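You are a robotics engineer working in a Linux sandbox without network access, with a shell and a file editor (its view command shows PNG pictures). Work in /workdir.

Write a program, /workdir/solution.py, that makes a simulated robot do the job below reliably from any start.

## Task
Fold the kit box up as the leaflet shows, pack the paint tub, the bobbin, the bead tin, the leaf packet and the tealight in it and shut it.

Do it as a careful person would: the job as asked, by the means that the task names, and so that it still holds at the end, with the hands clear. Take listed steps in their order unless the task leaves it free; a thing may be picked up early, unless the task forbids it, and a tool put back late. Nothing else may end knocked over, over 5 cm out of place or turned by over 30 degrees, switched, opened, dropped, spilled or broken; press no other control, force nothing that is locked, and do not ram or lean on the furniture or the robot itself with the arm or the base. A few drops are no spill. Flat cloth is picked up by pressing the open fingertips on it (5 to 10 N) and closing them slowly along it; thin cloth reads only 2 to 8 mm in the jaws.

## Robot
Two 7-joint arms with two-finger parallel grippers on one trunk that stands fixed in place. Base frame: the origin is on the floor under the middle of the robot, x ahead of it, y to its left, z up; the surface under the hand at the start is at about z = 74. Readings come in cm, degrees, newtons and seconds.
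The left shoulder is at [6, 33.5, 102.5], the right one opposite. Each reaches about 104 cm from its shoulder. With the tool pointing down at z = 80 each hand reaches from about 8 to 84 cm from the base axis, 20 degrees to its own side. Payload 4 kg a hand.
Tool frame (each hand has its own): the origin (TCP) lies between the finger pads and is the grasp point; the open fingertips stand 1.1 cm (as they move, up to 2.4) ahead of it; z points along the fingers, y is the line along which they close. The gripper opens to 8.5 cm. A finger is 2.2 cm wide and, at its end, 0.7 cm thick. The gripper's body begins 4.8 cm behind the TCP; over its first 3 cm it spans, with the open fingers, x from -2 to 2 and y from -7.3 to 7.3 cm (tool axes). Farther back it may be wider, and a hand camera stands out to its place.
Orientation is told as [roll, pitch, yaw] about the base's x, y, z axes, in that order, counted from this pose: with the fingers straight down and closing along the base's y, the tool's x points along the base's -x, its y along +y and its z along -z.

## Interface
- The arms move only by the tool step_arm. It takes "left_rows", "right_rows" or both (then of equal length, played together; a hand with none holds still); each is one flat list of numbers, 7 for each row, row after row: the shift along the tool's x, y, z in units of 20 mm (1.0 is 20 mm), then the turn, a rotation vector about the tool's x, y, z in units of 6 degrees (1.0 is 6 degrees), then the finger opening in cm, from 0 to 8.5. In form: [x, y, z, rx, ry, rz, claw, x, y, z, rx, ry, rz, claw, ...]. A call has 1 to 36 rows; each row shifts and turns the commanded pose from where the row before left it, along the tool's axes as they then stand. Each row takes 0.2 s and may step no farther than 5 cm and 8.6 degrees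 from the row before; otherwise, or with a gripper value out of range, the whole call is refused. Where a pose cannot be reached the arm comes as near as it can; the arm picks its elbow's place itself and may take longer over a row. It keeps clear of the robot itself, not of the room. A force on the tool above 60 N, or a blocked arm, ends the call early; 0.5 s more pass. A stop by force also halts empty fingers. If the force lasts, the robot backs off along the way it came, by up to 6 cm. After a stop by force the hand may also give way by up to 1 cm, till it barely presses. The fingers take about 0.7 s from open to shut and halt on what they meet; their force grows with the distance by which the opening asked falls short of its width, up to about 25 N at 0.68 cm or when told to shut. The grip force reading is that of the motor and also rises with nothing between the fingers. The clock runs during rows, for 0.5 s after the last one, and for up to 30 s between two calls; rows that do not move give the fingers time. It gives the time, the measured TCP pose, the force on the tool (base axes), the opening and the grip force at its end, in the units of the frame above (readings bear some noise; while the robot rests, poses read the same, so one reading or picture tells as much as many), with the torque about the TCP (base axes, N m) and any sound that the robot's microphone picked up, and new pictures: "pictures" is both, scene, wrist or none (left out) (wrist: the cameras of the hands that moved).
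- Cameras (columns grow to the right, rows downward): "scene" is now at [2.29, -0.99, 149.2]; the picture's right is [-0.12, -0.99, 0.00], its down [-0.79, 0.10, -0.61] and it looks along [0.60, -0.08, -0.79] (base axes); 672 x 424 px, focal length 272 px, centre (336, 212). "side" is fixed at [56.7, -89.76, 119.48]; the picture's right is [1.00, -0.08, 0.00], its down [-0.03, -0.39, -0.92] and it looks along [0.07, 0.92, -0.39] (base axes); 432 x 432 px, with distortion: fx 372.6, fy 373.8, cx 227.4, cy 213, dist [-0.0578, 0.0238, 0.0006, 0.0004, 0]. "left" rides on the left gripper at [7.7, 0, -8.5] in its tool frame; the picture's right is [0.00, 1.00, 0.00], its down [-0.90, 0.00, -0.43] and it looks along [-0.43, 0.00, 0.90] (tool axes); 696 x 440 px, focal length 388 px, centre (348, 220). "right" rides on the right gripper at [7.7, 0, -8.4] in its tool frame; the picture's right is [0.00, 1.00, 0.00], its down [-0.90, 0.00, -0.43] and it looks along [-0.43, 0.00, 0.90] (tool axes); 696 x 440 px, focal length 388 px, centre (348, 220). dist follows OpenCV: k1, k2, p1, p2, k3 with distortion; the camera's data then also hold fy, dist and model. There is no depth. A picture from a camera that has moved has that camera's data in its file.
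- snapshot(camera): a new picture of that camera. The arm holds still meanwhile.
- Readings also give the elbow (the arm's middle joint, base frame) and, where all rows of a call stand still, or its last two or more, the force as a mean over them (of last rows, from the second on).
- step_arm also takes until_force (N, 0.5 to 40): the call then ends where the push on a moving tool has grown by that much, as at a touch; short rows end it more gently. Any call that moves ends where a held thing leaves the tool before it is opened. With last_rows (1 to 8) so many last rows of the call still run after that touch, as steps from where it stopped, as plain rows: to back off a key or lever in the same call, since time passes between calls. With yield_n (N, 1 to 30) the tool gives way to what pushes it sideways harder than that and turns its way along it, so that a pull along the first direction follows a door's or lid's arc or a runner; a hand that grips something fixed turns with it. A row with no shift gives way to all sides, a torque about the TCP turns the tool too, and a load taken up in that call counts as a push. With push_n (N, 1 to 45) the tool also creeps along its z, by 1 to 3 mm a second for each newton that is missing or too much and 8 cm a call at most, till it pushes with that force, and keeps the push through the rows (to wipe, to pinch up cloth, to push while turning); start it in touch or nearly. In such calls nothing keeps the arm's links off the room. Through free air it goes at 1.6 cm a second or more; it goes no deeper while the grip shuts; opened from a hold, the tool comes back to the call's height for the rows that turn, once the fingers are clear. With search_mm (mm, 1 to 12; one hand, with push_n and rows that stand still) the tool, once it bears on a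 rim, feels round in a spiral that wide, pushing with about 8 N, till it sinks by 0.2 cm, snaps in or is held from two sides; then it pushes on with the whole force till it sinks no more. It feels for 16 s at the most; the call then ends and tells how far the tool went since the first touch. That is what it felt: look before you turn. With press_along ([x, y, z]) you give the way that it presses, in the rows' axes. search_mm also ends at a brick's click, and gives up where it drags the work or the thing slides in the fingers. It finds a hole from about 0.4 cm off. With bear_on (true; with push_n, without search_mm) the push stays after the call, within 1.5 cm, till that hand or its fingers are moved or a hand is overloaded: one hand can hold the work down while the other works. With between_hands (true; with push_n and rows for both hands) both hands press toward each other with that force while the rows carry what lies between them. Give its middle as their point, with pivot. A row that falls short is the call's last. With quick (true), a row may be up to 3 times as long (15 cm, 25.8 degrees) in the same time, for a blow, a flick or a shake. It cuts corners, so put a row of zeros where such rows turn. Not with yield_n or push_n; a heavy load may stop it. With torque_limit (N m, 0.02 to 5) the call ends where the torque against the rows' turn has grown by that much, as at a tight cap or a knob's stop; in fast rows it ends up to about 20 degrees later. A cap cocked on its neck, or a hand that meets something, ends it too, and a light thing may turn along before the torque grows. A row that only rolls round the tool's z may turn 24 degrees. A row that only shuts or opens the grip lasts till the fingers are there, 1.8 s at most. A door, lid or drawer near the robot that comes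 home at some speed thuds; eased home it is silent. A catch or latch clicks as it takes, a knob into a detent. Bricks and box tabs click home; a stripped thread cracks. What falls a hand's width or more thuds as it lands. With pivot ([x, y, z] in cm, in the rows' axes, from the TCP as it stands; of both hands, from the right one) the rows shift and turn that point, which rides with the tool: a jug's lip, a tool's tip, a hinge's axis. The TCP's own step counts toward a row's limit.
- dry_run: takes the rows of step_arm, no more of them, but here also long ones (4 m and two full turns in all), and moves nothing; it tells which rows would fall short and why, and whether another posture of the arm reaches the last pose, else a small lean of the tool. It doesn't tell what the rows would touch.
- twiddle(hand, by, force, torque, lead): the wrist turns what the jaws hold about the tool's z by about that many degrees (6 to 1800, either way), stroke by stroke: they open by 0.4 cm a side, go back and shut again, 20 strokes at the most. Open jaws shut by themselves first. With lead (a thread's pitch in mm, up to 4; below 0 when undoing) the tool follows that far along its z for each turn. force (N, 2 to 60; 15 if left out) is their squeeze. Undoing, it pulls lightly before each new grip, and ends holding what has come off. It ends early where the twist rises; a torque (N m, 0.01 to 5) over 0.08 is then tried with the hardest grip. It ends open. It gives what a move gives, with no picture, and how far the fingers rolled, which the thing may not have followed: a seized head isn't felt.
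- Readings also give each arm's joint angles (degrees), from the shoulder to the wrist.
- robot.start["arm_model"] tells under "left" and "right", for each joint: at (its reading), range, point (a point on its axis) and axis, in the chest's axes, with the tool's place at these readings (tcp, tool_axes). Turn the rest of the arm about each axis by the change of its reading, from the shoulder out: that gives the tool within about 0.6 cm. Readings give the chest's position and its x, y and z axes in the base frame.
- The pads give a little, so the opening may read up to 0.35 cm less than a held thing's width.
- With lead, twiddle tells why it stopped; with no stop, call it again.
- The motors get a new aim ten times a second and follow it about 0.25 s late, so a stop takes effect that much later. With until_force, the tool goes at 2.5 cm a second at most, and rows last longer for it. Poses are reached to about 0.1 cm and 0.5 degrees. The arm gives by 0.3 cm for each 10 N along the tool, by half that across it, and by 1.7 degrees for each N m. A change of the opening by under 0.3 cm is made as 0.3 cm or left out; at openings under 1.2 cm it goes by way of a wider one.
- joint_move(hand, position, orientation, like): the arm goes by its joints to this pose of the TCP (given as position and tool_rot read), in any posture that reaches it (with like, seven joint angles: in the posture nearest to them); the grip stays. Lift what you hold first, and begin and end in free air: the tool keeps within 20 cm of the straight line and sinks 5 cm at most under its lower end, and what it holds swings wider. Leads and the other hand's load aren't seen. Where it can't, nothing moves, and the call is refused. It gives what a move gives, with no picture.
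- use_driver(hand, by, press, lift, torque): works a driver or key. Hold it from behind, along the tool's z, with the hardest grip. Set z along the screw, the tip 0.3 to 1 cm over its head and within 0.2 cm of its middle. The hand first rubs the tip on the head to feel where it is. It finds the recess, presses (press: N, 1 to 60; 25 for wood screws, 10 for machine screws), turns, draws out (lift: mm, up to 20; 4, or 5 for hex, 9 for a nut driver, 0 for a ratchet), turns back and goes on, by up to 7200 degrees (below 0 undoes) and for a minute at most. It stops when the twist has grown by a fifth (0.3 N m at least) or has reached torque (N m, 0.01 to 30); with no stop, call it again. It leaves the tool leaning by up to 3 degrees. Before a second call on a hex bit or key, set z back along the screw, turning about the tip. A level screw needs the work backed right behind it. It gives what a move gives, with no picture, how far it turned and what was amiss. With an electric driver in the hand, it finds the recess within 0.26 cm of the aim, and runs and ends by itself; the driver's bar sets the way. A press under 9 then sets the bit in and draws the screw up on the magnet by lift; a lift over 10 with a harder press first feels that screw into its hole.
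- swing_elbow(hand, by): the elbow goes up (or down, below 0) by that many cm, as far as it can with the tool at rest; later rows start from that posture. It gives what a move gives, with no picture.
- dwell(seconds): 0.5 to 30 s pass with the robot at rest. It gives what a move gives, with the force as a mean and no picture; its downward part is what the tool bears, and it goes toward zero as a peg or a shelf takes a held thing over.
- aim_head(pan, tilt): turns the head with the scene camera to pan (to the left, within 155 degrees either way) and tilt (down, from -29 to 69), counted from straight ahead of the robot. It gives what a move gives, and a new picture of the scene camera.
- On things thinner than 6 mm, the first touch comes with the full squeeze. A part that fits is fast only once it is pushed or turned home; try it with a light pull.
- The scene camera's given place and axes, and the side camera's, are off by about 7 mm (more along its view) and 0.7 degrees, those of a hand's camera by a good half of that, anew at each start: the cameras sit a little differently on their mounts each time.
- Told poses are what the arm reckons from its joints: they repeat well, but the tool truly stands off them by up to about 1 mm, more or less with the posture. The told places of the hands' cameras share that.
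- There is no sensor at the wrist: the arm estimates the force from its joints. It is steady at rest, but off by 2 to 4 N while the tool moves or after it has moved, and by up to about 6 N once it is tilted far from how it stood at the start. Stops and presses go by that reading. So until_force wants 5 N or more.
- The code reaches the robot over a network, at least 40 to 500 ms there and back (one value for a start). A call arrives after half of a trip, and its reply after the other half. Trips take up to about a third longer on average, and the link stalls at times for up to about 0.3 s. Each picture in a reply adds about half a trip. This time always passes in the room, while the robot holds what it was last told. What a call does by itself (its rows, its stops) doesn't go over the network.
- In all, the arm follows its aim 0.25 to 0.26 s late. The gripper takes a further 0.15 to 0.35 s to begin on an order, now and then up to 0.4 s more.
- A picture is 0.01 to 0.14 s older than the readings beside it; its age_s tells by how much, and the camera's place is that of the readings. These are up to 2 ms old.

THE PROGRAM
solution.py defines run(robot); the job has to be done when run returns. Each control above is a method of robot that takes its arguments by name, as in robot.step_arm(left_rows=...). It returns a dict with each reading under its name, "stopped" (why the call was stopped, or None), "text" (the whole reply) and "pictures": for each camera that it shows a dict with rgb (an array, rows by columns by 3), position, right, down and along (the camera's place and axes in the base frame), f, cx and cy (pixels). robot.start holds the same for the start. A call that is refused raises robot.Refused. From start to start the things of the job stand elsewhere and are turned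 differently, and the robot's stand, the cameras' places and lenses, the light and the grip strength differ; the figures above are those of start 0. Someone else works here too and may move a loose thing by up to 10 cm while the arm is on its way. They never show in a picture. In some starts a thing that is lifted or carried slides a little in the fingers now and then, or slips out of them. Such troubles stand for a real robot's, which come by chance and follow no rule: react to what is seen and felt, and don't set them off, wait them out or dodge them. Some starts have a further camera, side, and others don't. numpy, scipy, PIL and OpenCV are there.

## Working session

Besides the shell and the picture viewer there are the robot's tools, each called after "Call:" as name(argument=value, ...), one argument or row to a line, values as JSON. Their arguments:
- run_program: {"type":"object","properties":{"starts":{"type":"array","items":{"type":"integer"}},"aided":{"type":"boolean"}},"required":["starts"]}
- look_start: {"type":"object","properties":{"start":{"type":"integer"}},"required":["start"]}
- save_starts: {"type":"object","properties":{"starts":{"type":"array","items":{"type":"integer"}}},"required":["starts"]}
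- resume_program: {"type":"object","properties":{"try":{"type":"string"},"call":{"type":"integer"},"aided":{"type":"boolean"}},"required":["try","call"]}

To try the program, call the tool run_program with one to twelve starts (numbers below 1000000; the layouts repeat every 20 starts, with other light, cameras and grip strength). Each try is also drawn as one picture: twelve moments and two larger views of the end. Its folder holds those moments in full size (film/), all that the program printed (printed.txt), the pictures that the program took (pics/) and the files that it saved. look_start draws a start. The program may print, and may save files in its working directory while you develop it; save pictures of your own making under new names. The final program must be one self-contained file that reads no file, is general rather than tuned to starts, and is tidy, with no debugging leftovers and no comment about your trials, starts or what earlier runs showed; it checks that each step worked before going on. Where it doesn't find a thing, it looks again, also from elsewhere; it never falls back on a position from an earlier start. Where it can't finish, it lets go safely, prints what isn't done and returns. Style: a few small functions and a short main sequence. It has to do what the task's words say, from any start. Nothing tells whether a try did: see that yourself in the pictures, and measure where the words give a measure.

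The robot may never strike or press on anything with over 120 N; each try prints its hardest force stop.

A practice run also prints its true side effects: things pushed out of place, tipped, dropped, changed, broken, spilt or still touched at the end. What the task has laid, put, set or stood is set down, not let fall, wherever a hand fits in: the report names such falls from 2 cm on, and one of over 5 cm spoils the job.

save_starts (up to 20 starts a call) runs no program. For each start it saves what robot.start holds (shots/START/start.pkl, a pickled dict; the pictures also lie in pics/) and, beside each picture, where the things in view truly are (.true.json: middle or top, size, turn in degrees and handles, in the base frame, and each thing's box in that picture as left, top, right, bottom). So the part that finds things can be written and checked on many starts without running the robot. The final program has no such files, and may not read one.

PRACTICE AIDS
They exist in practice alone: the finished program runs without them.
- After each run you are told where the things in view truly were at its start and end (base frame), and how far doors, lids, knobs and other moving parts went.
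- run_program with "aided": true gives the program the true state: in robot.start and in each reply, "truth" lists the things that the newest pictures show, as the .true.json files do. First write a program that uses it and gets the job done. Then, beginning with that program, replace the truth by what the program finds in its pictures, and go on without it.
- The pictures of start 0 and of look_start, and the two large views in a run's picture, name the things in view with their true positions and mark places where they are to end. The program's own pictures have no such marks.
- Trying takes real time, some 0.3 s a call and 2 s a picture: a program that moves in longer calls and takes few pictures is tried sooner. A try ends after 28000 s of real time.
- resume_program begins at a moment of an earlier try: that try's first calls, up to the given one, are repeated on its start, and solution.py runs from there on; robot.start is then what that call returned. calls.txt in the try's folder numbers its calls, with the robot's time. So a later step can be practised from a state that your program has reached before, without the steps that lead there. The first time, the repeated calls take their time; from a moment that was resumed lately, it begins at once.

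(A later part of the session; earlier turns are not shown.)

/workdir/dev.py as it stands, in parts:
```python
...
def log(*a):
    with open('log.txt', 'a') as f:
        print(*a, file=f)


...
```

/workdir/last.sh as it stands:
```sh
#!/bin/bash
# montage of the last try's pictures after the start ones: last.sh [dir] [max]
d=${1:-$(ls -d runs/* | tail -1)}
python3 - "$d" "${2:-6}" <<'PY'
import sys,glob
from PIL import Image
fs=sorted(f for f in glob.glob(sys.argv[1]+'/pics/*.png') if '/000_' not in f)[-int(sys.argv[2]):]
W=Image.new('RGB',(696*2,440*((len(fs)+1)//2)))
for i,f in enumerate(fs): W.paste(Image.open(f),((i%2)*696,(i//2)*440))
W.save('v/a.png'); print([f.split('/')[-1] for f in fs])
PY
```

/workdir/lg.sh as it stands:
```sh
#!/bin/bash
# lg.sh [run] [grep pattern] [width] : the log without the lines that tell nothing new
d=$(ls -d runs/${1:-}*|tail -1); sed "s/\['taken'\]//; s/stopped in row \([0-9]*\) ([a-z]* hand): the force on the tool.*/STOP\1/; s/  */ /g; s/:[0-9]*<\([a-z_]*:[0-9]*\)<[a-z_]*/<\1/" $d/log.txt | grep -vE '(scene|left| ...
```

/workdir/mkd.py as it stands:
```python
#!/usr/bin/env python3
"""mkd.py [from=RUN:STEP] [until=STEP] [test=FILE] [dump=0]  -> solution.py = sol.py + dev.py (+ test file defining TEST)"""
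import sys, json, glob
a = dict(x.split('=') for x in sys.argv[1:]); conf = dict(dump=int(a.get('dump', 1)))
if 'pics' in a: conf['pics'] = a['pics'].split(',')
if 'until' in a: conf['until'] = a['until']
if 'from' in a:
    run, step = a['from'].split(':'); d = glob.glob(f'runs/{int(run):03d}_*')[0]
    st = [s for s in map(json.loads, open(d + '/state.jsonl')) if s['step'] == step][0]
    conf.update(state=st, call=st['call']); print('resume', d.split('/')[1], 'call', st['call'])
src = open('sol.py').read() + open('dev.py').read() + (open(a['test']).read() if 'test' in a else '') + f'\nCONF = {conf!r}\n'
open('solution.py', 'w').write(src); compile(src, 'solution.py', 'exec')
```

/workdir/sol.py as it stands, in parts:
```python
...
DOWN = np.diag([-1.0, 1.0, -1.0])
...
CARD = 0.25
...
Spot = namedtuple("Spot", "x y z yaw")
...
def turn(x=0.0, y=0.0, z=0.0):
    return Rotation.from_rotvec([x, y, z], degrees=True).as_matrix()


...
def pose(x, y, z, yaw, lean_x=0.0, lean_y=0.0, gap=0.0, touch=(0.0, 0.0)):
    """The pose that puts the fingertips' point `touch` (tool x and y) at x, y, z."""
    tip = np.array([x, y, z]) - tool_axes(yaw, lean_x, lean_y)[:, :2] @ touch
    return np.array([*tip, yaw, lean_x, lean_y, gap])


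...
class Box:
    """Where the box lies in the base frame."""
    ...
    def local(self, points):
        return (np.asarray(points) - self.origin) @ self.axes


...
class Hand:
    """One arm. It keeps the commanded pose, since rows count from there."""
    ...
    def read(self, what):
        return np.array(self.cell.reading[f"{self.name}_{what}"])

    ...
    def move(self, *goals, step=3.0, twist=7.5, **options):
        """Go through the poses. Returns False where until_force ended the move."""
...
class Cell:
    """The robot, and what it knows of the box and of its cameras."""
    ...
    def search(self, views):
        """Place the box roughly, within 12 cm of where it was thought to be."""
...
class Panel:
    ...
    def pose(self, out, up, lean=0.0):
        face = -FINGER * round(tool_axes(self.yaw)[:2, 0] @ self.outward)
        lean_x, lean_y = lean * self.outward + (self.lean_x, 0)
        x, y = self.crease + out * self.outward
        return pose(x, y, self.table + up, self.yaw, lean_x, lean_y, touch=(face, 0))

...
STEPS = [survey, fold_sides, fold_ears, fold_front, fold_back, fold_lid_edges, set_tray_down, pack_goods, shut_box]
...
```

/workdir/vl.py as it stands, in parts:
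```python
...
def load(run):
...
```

Call:
resume_program(
  try="059_start9",
  call=349,
  aided=true,
)

```text
start 9: the program ran to its end; ended at 769 s after 26 calls; force stops 0; side effects: none; picture: runs/060_start9/film.png
truly, at the start (base frame, cm): kit box middle [52.5, -18.0, 74.1], turned -90.0 degrees; paint tub middle [61.0, 16.0, 76.4], turned -90.0 degrees; kit box inside top [52.7, -18.0, 74.3], turned -90.0 degrees; bobbin middle [61.0, 6.0, 76.1], turned -90.0 degrees; bead tin middle [53.5, 11.0, 76.0], turned -90.0 degrees; leaf packet middle [46.0, 16.0, 75.9], turned -90.0 degrees; tealight middle [46.0, 5.5, 76.4], turned -90.0 degrees; kit box right side middle [52.5, -30.1, 74.1], turned to 0.0 degrees (shut 90.0, open 0.0); kit box right front ear middle [42.8, -30.1, 74.1], turned to -0.0 degrees (shut 90.0, open 0.0); goods work board middle [53.5, 11.0, 74.4], turned -90.0 degrees; kit box front wall middle [42.9, -18.0, 74.1], turned to -0.0 degrees (shut 90.0, open 0.0); kit box wall top middle [40.1, -18.0, 74.1], turned to -0.0 degrees (shut 90.0, open 0.0); kit box inner wall middle [37.4, -18.0, 74.1], turned to -0.0 degrees (shut 90.0, open 0.0); kit box right back ear middle [62.1, -30.1, 74.1], turned to 0.0 degrees (shut 90.0, open 0.0); kit box back wall middle [62.2, -18.0, 74.1], turned to -0.0 degrees (shut 90.0, open 0.0); kit box left side middle [52.5, -5.9, 74.1], turned to 0.0 degrees (shut 90.0, open 0.0)
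truly, at the end (base frame, cm): kit box middle [45.6, -18.6, 74.1], turned -90.0 degrees; paint tub middle [44.6, -12.0, 75.8], turned -90.0 degrees; kit box inside top [45.8, -18.6, 74.3], turned -90.0 degrees; bobbin middle [49.1, -21.1, 75.5], turned -90.0 degrees; bead tin middle [48.8, -14.7, 75.4], turned -90.0 degrees; leaf packet middle [44.1, -18.3, 75.3], turned -1.0 degrees; tealight middle [45.0, -24.5, 75.8], turned -90.0 degrees; kit box right side middle [45.6, -28.3, 76.6], turned to 89.2 degrees (shut 90.0, open 0.0); kit box right lid wing middle [46.0, -27.8, 77.2], turned to 88.9 degrees (shut 90.0, open 0.0); kit box left side middle [45.7, -8.9, 76.6], turned to 89.2 degrees (shut 90.0, open 0.0); kit box left lid wing middle [46.1, -9.3, 77.2], turned to 88.3 degrees (shut 90.0, open 0.0); kit box left front ear middle [38.8, -11.8, 76.6], turned to 89.6 degrees (shut 90.0, open 0.0); kit box right back ear middle [52.4, -25.6, 76.6], turned to 89.5 degrees (shut 90.0, open 0.0); kit box lid middle [46.3, -18.6, 79.1], turned to 92.3 degrees (shut 90.0, open 0.0); kit box wall top middle [38.8, -18.5, 79.1], turned to 85.4 degrees (shut 90.0, open 0.0); kit box lid flap middle [39.6, -18.6, 77.1], turned to 87.3 degrees (shut 90.0, open 0.0)
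truly, parts that move: kit box right side turns from 90 (shut) to 0 (open) degrees: 0 at the start, 0 to 89.2 on the way, 89.2 at the end; kit box right front ear turns from 90 (shut) to 0 (open) degrees: -0 at the start, -0 to -0 on the way, -0 at the end; kit box front wall turns from 90 (shut) to 0 (open) degrees: -0 at the start, -0 to 90.5 on the way, 89.4 at the end; kit box wall top turns from 90 (shut) to 0 (open) degrees: -0 at the start, -0 to 85.4 on the way, 85.4 at the end; kit box inner wall turns from 90 (shut) to 0 (open) degrees: -0 at the start, -0 to 97 on the way, 93.7 at the end; kit box right back ear turns from 90 (shut) to 0 (open) degrees: 0 at the start, 0 to 89.5 on the way, 89.5 at the end; kit box back wall turns from 90 (shut) to 0 (open) degrees: -0 at the start, -0 to 36.5 on the way, 36.5 at the end; kit box left side turns from 90 (shut) to 0 (open) degrees: 0 at the start, 0 to 89.2 on the way, 89.2 at the end
```

```bash
cd /workdir && ./lg.sh | tail -62; ./last.sh "" 12
```

```text
==== shut_box (after call 349) 
#350 716s [reach<park:207] L(-8.00,19.04,12.05) F(1,-3,0) | LS=89 RS=89 LFE=90 LBE=87 RBE=87 FW=90 WT=82 IW=97 RW=90 box(-0.26,-0.17) y0.7 
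#354 720s [reach<held_down:382] L(-7.51,8.29,6.01) F(-0,-1,-0) | box(0.14,-0.11) y0.5 
#355 722s [press<held_down:383] L(-7.37,8.30,5.11) e(0.3,-0.2,-0.8) F(0,2,21) | LFE=91 FW=90 WT=84 IW=96 BW=36 
#359 727s [reach<tuck_flap:809] R(25.25,-13.88,4.80) F(-0,0,-0) | FL=57 box(0.21,-0.19) y0.2 
#360 729s [tuck_flap:810<shut_box:828] R(25.25,-0.13,4.75) F(-0,-0,0) | LW=88 
#361 737s [tuck_flap:811<shut_box:828] R(4.70,1.02,15.84) e(6.2,-3.5,4.8) F(2,0,-1) | WT=85 IW=94 LID=19 
#362 741s [tuck_flap:811<shut_box:828] R(-1.47,4.50,11.13) F(1,0,0) | LBE=90 LID=59 
#363 744s [tuck_flap:813<shut_box:828] R(-7.87,4.53,10.10) F(0,1,0) | LID=62 
#364 747s [tuck_flap:814<shut_box:828] R(-6.10,4.45,7.74) F(-3,1,2) | LID=72 FL=103 
#365 749s [tuck_flap:815<shut_box:828] R(-6.18,4.46,6.54) F(-4,0,0) | LID=76 FL=108 
#366 750s [tuck_flap:817<shut_box:828] R(-6.67,4.43,5.52) F(-2,1,1) | LID=80 FL=100 
#367 753s [tuck_flap:819<shut_box:828] R(-7.88,4.52,5.57) F(1,0,-2) | FL=93 
#369 756s [release<held_down:390] L(-7.37,8.38,9.90) e(-0.1,0.1,-1.2) F(1,-0,-2) | LFE=90 FW=89 
#370 758s [reach<park:207] L(-7.45,19.00,12.02) F(0,-2,-1) | RW=89 
#372 763s [touch:184<shut_box:831] R(-3.63,-0.01,5.19) F(0,1,0) | LID=92 FL=87 
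#373 768s [reach<park:207] R(-2.92,-19.00,8.97) F(0,1,-2) | RBE=90 
==== done (after call 375) LS=89 RS=89 LFE=90 LBE=90 RBE=90 FW=89 WT=85 IW=94 RW=89 BW=36 FL=87 LW=88 LID=92
runs/060_start9 375 768.4 s snapshot 10:03:57
['417_right.png', '417_scene.png', '418_right.png', '418_scene.png', '419_right.png', '419_scene.png', '420_right.png', '420_scene.png', '421_right.png', '421_scene.png', '427_right.png', '428_scene.png']
```

View /workdir/runs/060_start9/film.png

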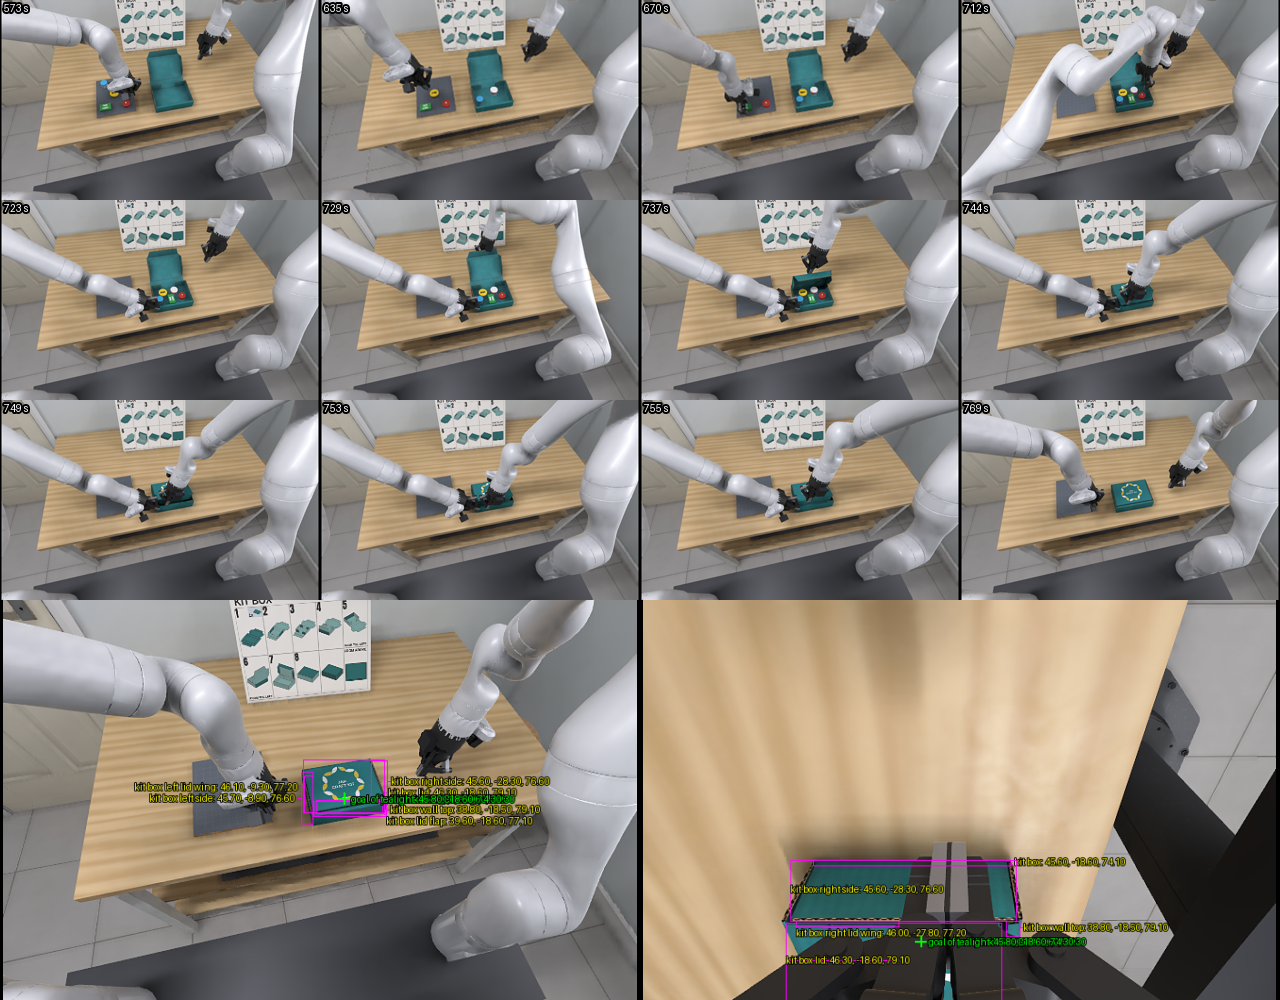

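```bash
cd /workdir && cat > rc.py <<'EOF'
"""offline reach check: wrist distance from the shoulder for all commanded rows"""
import sys,json,pickle,inspect,numpy as np, sol
from sol import *
class Fake:
    class Refused(Exception): pass
    def __init__(s): s.start=pickle.load(open('shots/9/start.pkl','rb')); s.o=dict(s.start); s.bad={}; s.rows=0
    def step_arm(s,**k):
        o=s.o=dict(s.o,stopped=None,text='heard: click, click')
        for n,side in (('left',1),('right',-1)):
            if n+'_rows' not in k: continue
            p=np.array(o[n+'_position']); R=Rotation.from_euler('xyz',o[n+'_tool_rot'],degrees=True).as_matrix()@DOWN
            fr=[f for f in inspect.stack(0) if f.filename.endswith('sol.py') and f.function not in('call','move','reach','touch','park','<listcomp>')]; key=n[0]+' '+'<'.join(f'{f.function}:{f.lineno}' for f in fr[:2])
            for r in np.reshape(k[n+'_rows'],(-1,7)):
                assert np.linalg.norm(r[:3])*2<5 and np.linalg.norm(r[3:6])*6<8.6 and 0<=r[6]<=8.5,(key,r)
                p=p+R@r[:3]*2; R=R@turn(*(r[3:6]*6)); d=np.linalg.norm(p-31*R[:,2]-[6,33.5*side,102.5]); s.rows+=1
                if not 25.5<d<72.5 and abs(d-49)>abs(s.bad.get(key,49)-49): s.bad[key]=d
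            o[n+'_position']=p; o[n+'_tool_rot']=Rotation.from_matrix(R@DOWN).as_euler('xyz',degrees=True); o[n+'_grip_width']=s.width if r[6]<s.width else r[6]
        return o
    def aim_head(s,**k): return s.o
    width=1.0
def check(bx,by,board,yaw=0):
    r=Fake(); cell=Cell(r); B=Box(bx,by,yaw,74)
    Cell.look=lambda s,*c:[]; Cell.track=lambda s,*a,**k:0; Cell.fit=lambda s,*a,**k:99
    sol.find_blank=lambda c:setattr(c,'box',B)
    def force(s):
        fr=[f.function for f in inspect.stack(0)]
        if fr[1]=='pry': return np.array([*inspect.currentframe().f_back.f_locals['panel'].outward*9,0])
        return np.array([0,0,30. if 'tuck_flap' not in fr else 0])
    Hand.force=force
    def touch(s,goal,force=5,step=.2):
        f=inspect.currentframe().f_back; fn=f.f_code.co_name
        if fn=='pry':
            p=f.f_locals['panel']; goal=p.pose(p.length,0) if force==7 else p.pose(p.length+.7,0)
        if fn=='survey': goal=pose(*goal[:2],CARD,*goal[3:6])
        s.move(goal); return fn in('pry','survey')
    Hand.touch=touch
    for name,val in PATCH.items(): setattr(sol,name,val)
    rel={'paint tub':(7.5,5),'bobbin':(7.5,-5),'bead tin':(0,0),'leaf packet':(-7.5,5),'tealight':(-7.5,-5.5)}; n={}
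    def spot(c,g,v):
        n[g.name]=n.get(g.name,0)+1; r.width=g.size[0]
        if n[g.name]==1: return None
        return Spot(*c.box.local([*(np.array(board)+rel[g.name]),74])[:2],.9,90) if n[g.name]<=3 else Spot(*g.place[:2],.25,0)
    sol.spot_good=spot
    for st in STEPS:
        try: st(cell)
        except Trouble as e: print('   TROUBLE',st.__name__,e)
    print((bx,by),r.rows,{k:round(float(v),1) for k,v in r.bad.items()})
PATCH={}
if __name__=='__main__':
    seen=set()
    for i in range(20):
        T={}
        for cam in('scene','left'): T.update({t['name']:t for t in json.load(open(f'shots/{i}/pics/000_{cam}.true.json'))['things']})
        c=tuple(T['kit box']['centre'][:2])
        if c not in seen: seen.add(c); print(i,end=' '); check(*c,T['goods work board']['centre'][:2])
EOF
time python3 rc.py
```

```text
0 (57.5, -23.0) 2239 {'l fold_ears:491': 72.6}
1 (52.5, -13.0) 2226 {}
2 Traceback (most recent call last):
  File "/workdir/rc.py", line 55, in <module>
    if c not in seen: seen.add(c); print(i,end=' '); check(*c,T['goods work board']['centre'][:2])
                                                              ~^^^^^^^^^^^^^^^^^^^^
KeyError: 'goods work board'

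real	0m1.464s
user	0m1.428s
sys	0m0.100s
```

```bash
cd /workdir && sed -i "s/T\['goods work board'\]/T['bead tin']/" rc.py && time python3 rc.py; python3 -c "
from rc import *
for c in ((62,-30),(65,-23),(52,-36),(35,-8),(35,-20),(45,0)): check(*c,(55,5))"
```

```text
0 (57.5, -23.0) 2239 {'l fold_ears:491': 72.6}
1 (52.5, -13.0) 2226 {}
2 (47.5, -18.0) 2217 {}
3 (52.5, -8.0) 2229 {}
5 (57.5, -13.0) 2245 {}
6 (47.5, -28.0) 2225 {}
8 (52.5, -23.0) 2227 {}
9 (52.5, -18.0) 2227 {}
10 (52.5, -28.0) 2234 {}
12 (42.5, -8.0) 2213 {}
14 (42.5, -13.0) 2213 {}
19 (47.5, -23.0) 2217 {}
(62, -30) 2260 {'l survey:369': 77.4, 'l survey:371': 77.4, 'l held_down:382<fold_sides:466': 73.4, 'l press:199<held_down:383': 72.5, 'l release:203<held_down:390': 72.8, 'l held_down:391<fold_sides:466': 73.6, 'l pry:424<fold:445': 74.4, 'l pry:425<fold:445': 73.4, 'l pry:428<fold:445': 73.9, 'l pry:432<fold:445': 75.6, 'l pry:435<fold:445': 75.2, 'l fold:446<fold_sides:467': 73.6, 'l fold:447<fold_sides:467': 77.3, 'l fold:449<fold_sides:467': 73.6, 'l fold:451<fold_sides:467': 77.4, 'l fold:452<fold_sides:467': 78.1, 'l fold_sides:469': 78.1, 'l fold_ear:481<fold_ears:489': 73.2, 'l fold_ear:482<fold_ears:489': 73.2, 'l fold_ear:480<fold_ears:490': 74.6, 'l fold_ear:481<fold_ears:490': 79.9, 'l fold_ear:482<fold_ears:490': 79.8, 'l fold_ears:491': 80.4, 'l fold_ears:492': 77.4, 'l fold_ears:493': 78.1, 'l fold_ears:495': 78.1, 'l held_down:382<fold_ears:488': 73.4, 'l held_down:391<fold_ears:488': 73.6, 'l raise_front:528<fold_front:592': 78.7, 'l raise_front:531<fold_front:592': 79.5, 'l raise_front:533<fold_front:592': 79.1, 'l roll_inner_wall:554<fold_front:593': 78.5, 'l roll_inner_wall:557<fold_front:593': 78.5, 'l lock_front:568<fold_front:594': 77.4, 'l lock_front:571<fold_front:594': 78.2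, 'l grip:187<lock_front:574': 78.2, 'l lock_front:575<fold_front:594': 79.2, 'l grip:187<lock_front:576': 78.4, 'l lock_front:577<fold_front:594': 77.9, 'l press:199<lock_front:578': 77.9, 'l release:203<lock_front:579': 78.7, 'l pinch_front:601<fold_back:626': 78.8, 'l pinch_front:602<fold_back:626': 77.9, 'l pinch_front:603<fold_back:626': 77.1, 'l grip:187<pinch_front:604': 77.1, 'l slide_box:613<fold_back:627': 76.5, 'l held_down:382<fold_back:630': 72.6, 'l held_down:391<fold_back:630': 72.7, 'l held_down:382<fold_lid_edges:647': 72.6, 'l held_down:391<fold_lid_edges:647': 72.7, 'l fold:452<fold_lid_edges:653': 73.3, 'l fold_lid_edges:656': 73.3}
(65, -23) 2243 {'l survey:369': 75.7, 'l survey:371': 75.7, 'l pry:424<fold:445': 72.6, 'l pry:432<fold:445': 73.5, 'l pry:435<fold:445': 73.1, 'l fold:447<fold_sides:467': 75.0, 'l fold:451<fold_sides:467': 75.1, 'l fold:452<fold_sides:467': 76.0, 'l fold_sides:469': 76.0, 'l fold_ear:480<fold_ears:490': 73.3, 'l fold_ear:481<fold_ears:490': 78.2, 'l fold_ear:482<fold_ears:490': 77.9, 'l fold_ears:491': 78.6, 'l fold_ears:492': 75.2, 'l fold_ears:493': 76.0, 'l fold_ears:495': 76.0, 'l raise_front:528<fold_front:592': 75.7, 'l raise_front:531<fold_front:592': 76.5, 'l raise_front:533<fold_front:592': 76.1, 'l roll_inner_wall:554<fold_front:593': 75.5, 'l roll_inner_wall:557<fold_front:593': 75.5, 'l lock_front:568<fold_front:594': 74.3, 'l lock_front:571<fold_front:594': 75.2, 'l grip:187<lock_front:574': 75.2, 'l lock_front:575<fold_front:594': 76.2, 'l grip:187<lock_front:576': 75.3, 'l lock_front:577<fold_front:594': 74.8, 'l press:199<lock_front:578': 74.8, 'l release:203<lock_front:579': 75.7, 'l pinch_front:601<fold_back:626': 75.8, 'l pinch_front:602<fold_back:626': 74.8, 'l pinch_front:603<fold_back:626': 74.0, 'l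 grip:187<pinch_front:604': 74.0, 'l slide_box:613<fold_back:627': 73.3}
   TROUBLE pack_goods the bobbin is out of reach
(52, -36) 1908 {'l survey:369': 74.6, 'l survey:371': 74.6, 'l pry:432<fold:445': 75.3, 'l fold:447<fold_sides:467': 74.9, 'l fold:451<fold_sides:467': 75.1, 'l fold:452<fold_sides:467': 75.7, 'l fold_sides:469': 75.7, 'l fold_ear:481<fold_ears:490': 76.8, 'l fold_ear:482<fold_ears:490': 76.8, 'l fold_ears:491': 77.5, 'l fold_ears:492': 75.1, 'l fold_ears:493': 75.7, 'l fold_ears:495': 75.7, 'l raise_front:528<fold_front:592': 77.7, 'l raise_front:531<fold_front:592': 78.2, 'l raise_front:533<fold_front:592': 78.0, 'l roll_inner_wall:550<fold_front:593': 72.7, 'l roll_inner_wall:554<fold_front:593': 77.4, 'l roll_inner_wall:557<fold_front:593': 77.4, 'l lock_front:568<fold_front:594': 76.4, 'l lock_front:571<fold_front:594': 77.1, 'l grip:187<lock_front:574': 77.1, 'l lock_front:575<fold_front:594': 78.1, 'l grip:187<lock_front:576': 77.4, 'l lock_front:577<fold_front:594': 76.9, 'l press:199<lock_front:578': 76.9, 'l release:203<lock_front:579': 77.8, 'l pinch_front:601<fold_back:626': 77.8, 'l pinch_front:602<fold_back:626': 77.0, 'l pinch_front:603<fold_back:626': 76.2, 'l grip:187<pinch_front:604': 76.2, 'l slide_box:613<fold_back:627': 75.7, 'l fold_back:628': 72.8, 'l held_down:382<fold_back:630': 76.7, 'l press:199<held_down:383': 76.0, 'l release:203<held_down:390': 76.1, 'l held_down:391<fold_back:630': 76.8, 'l held_down:382<fold_lid_edges:647': 76.7, 'l held_down:391<fold_lid_edges:647': 76.8, 'l pry:424<fold:445': 74.1, 'l pry:425<fold:445': 73.2, 'l pry:428<fold:445': 73.7, 'l pry:435<fold:445': 74.8, 'l fold:446<fold_lid_edges:653': 73.4, 'l fold:447<fold_lid_edges:653': 76.9, 'l fold:449<fold_lid_edges:653': 72.5, 'l fold:451<fold_lid_edges:653':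 76.9, 'l fold:452<fold_lid_edges:653': 77.6, 'l fold_lid_edges:656': 77.6, 'l set_tray_down:666': 74.2}
(35, -8) 2157 {'r fold_ear:480<fold_ears:489': 22.6, 'r fold_ear:481<fold_ears:489': 20.9, 'r fold_ear:482<fold_ears:489': 24.5, 'r fold_ear:480<fold_ears:490': 25.4}
(35, -20) 2216 {'r fold_ear:480<fold_ears:489': 22.9, 'r fold_ear:481<fold_ears:489': 19.1, 'r fold_ear:482<fold_ears:489': 20.7, 'r fold_ear:480<fold_ears:490': 21.8}
(45, 0) 2159 {'r pry:424<fold:445': 75.3, 'r pry:425<fold:445': 74.4, 'r pry:428<fold:445': 73.7, 'r pry:432<fold:445': 73.4, 'r pry:435<fold:445': 74.5, 'r fold:446<fold_lid_edges:650': 74.4, 'r fold:447<fold_lid_edges:650': 74.0, 'r fold:451<fold_lid_edges:650': 73.2, 'r fold:452<fold_lid_edges:650': 73.0, 'r fold_lid_edges:652': 72.9}
real	0m5.434s
user	0m5.511s
sys	0m0.067s
```

```bash
cd /workdir && ./mkd.py && cp sol.py sol_v1.py && cat > sm.py <<'EOF'
#!/usr/bin/env python3
"""sm.py FIRST [LAST]: one-line summaries of runs"""
import sys,glob,re
a=int(sys.argv[1]); b=int(sys.argv[2]) if len(sys.argv)>2 else 9999
for d in sorted(glob.glob('runs/*')):
    if not a<=int(d[5:8])<=b: continue
    try: L=open(d+'/log.txt').read().split('\n')
    except FileNotFoundError: print(d,'no log'); continue
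    prev={}; out=[]
    for l in L:
        if l.startswith('===='):
            ang=dict(re.findall(r'([A-Z]+)=(-?\d+)',l)); ch=[f'{k}{v}' for k,v in ang.items() if abs(int(v)-int(prev.get(k,0)))>2]; prev.update({k:v for k,v in ang.items() if k+v in ch})
            out.append(' '.join(ch)+' >'+l.split()[1].replace('fold_','')[:5]+':'+re.search(r'call (\d+)',l).group(1))
        elif l.startswith(('TROUBLE','REFUSED','NOTE')): out.append(l[:110])
    print(d[5:],' '.join(out))
EOF
chmod +x sm.py
```

```text
(no output)
```

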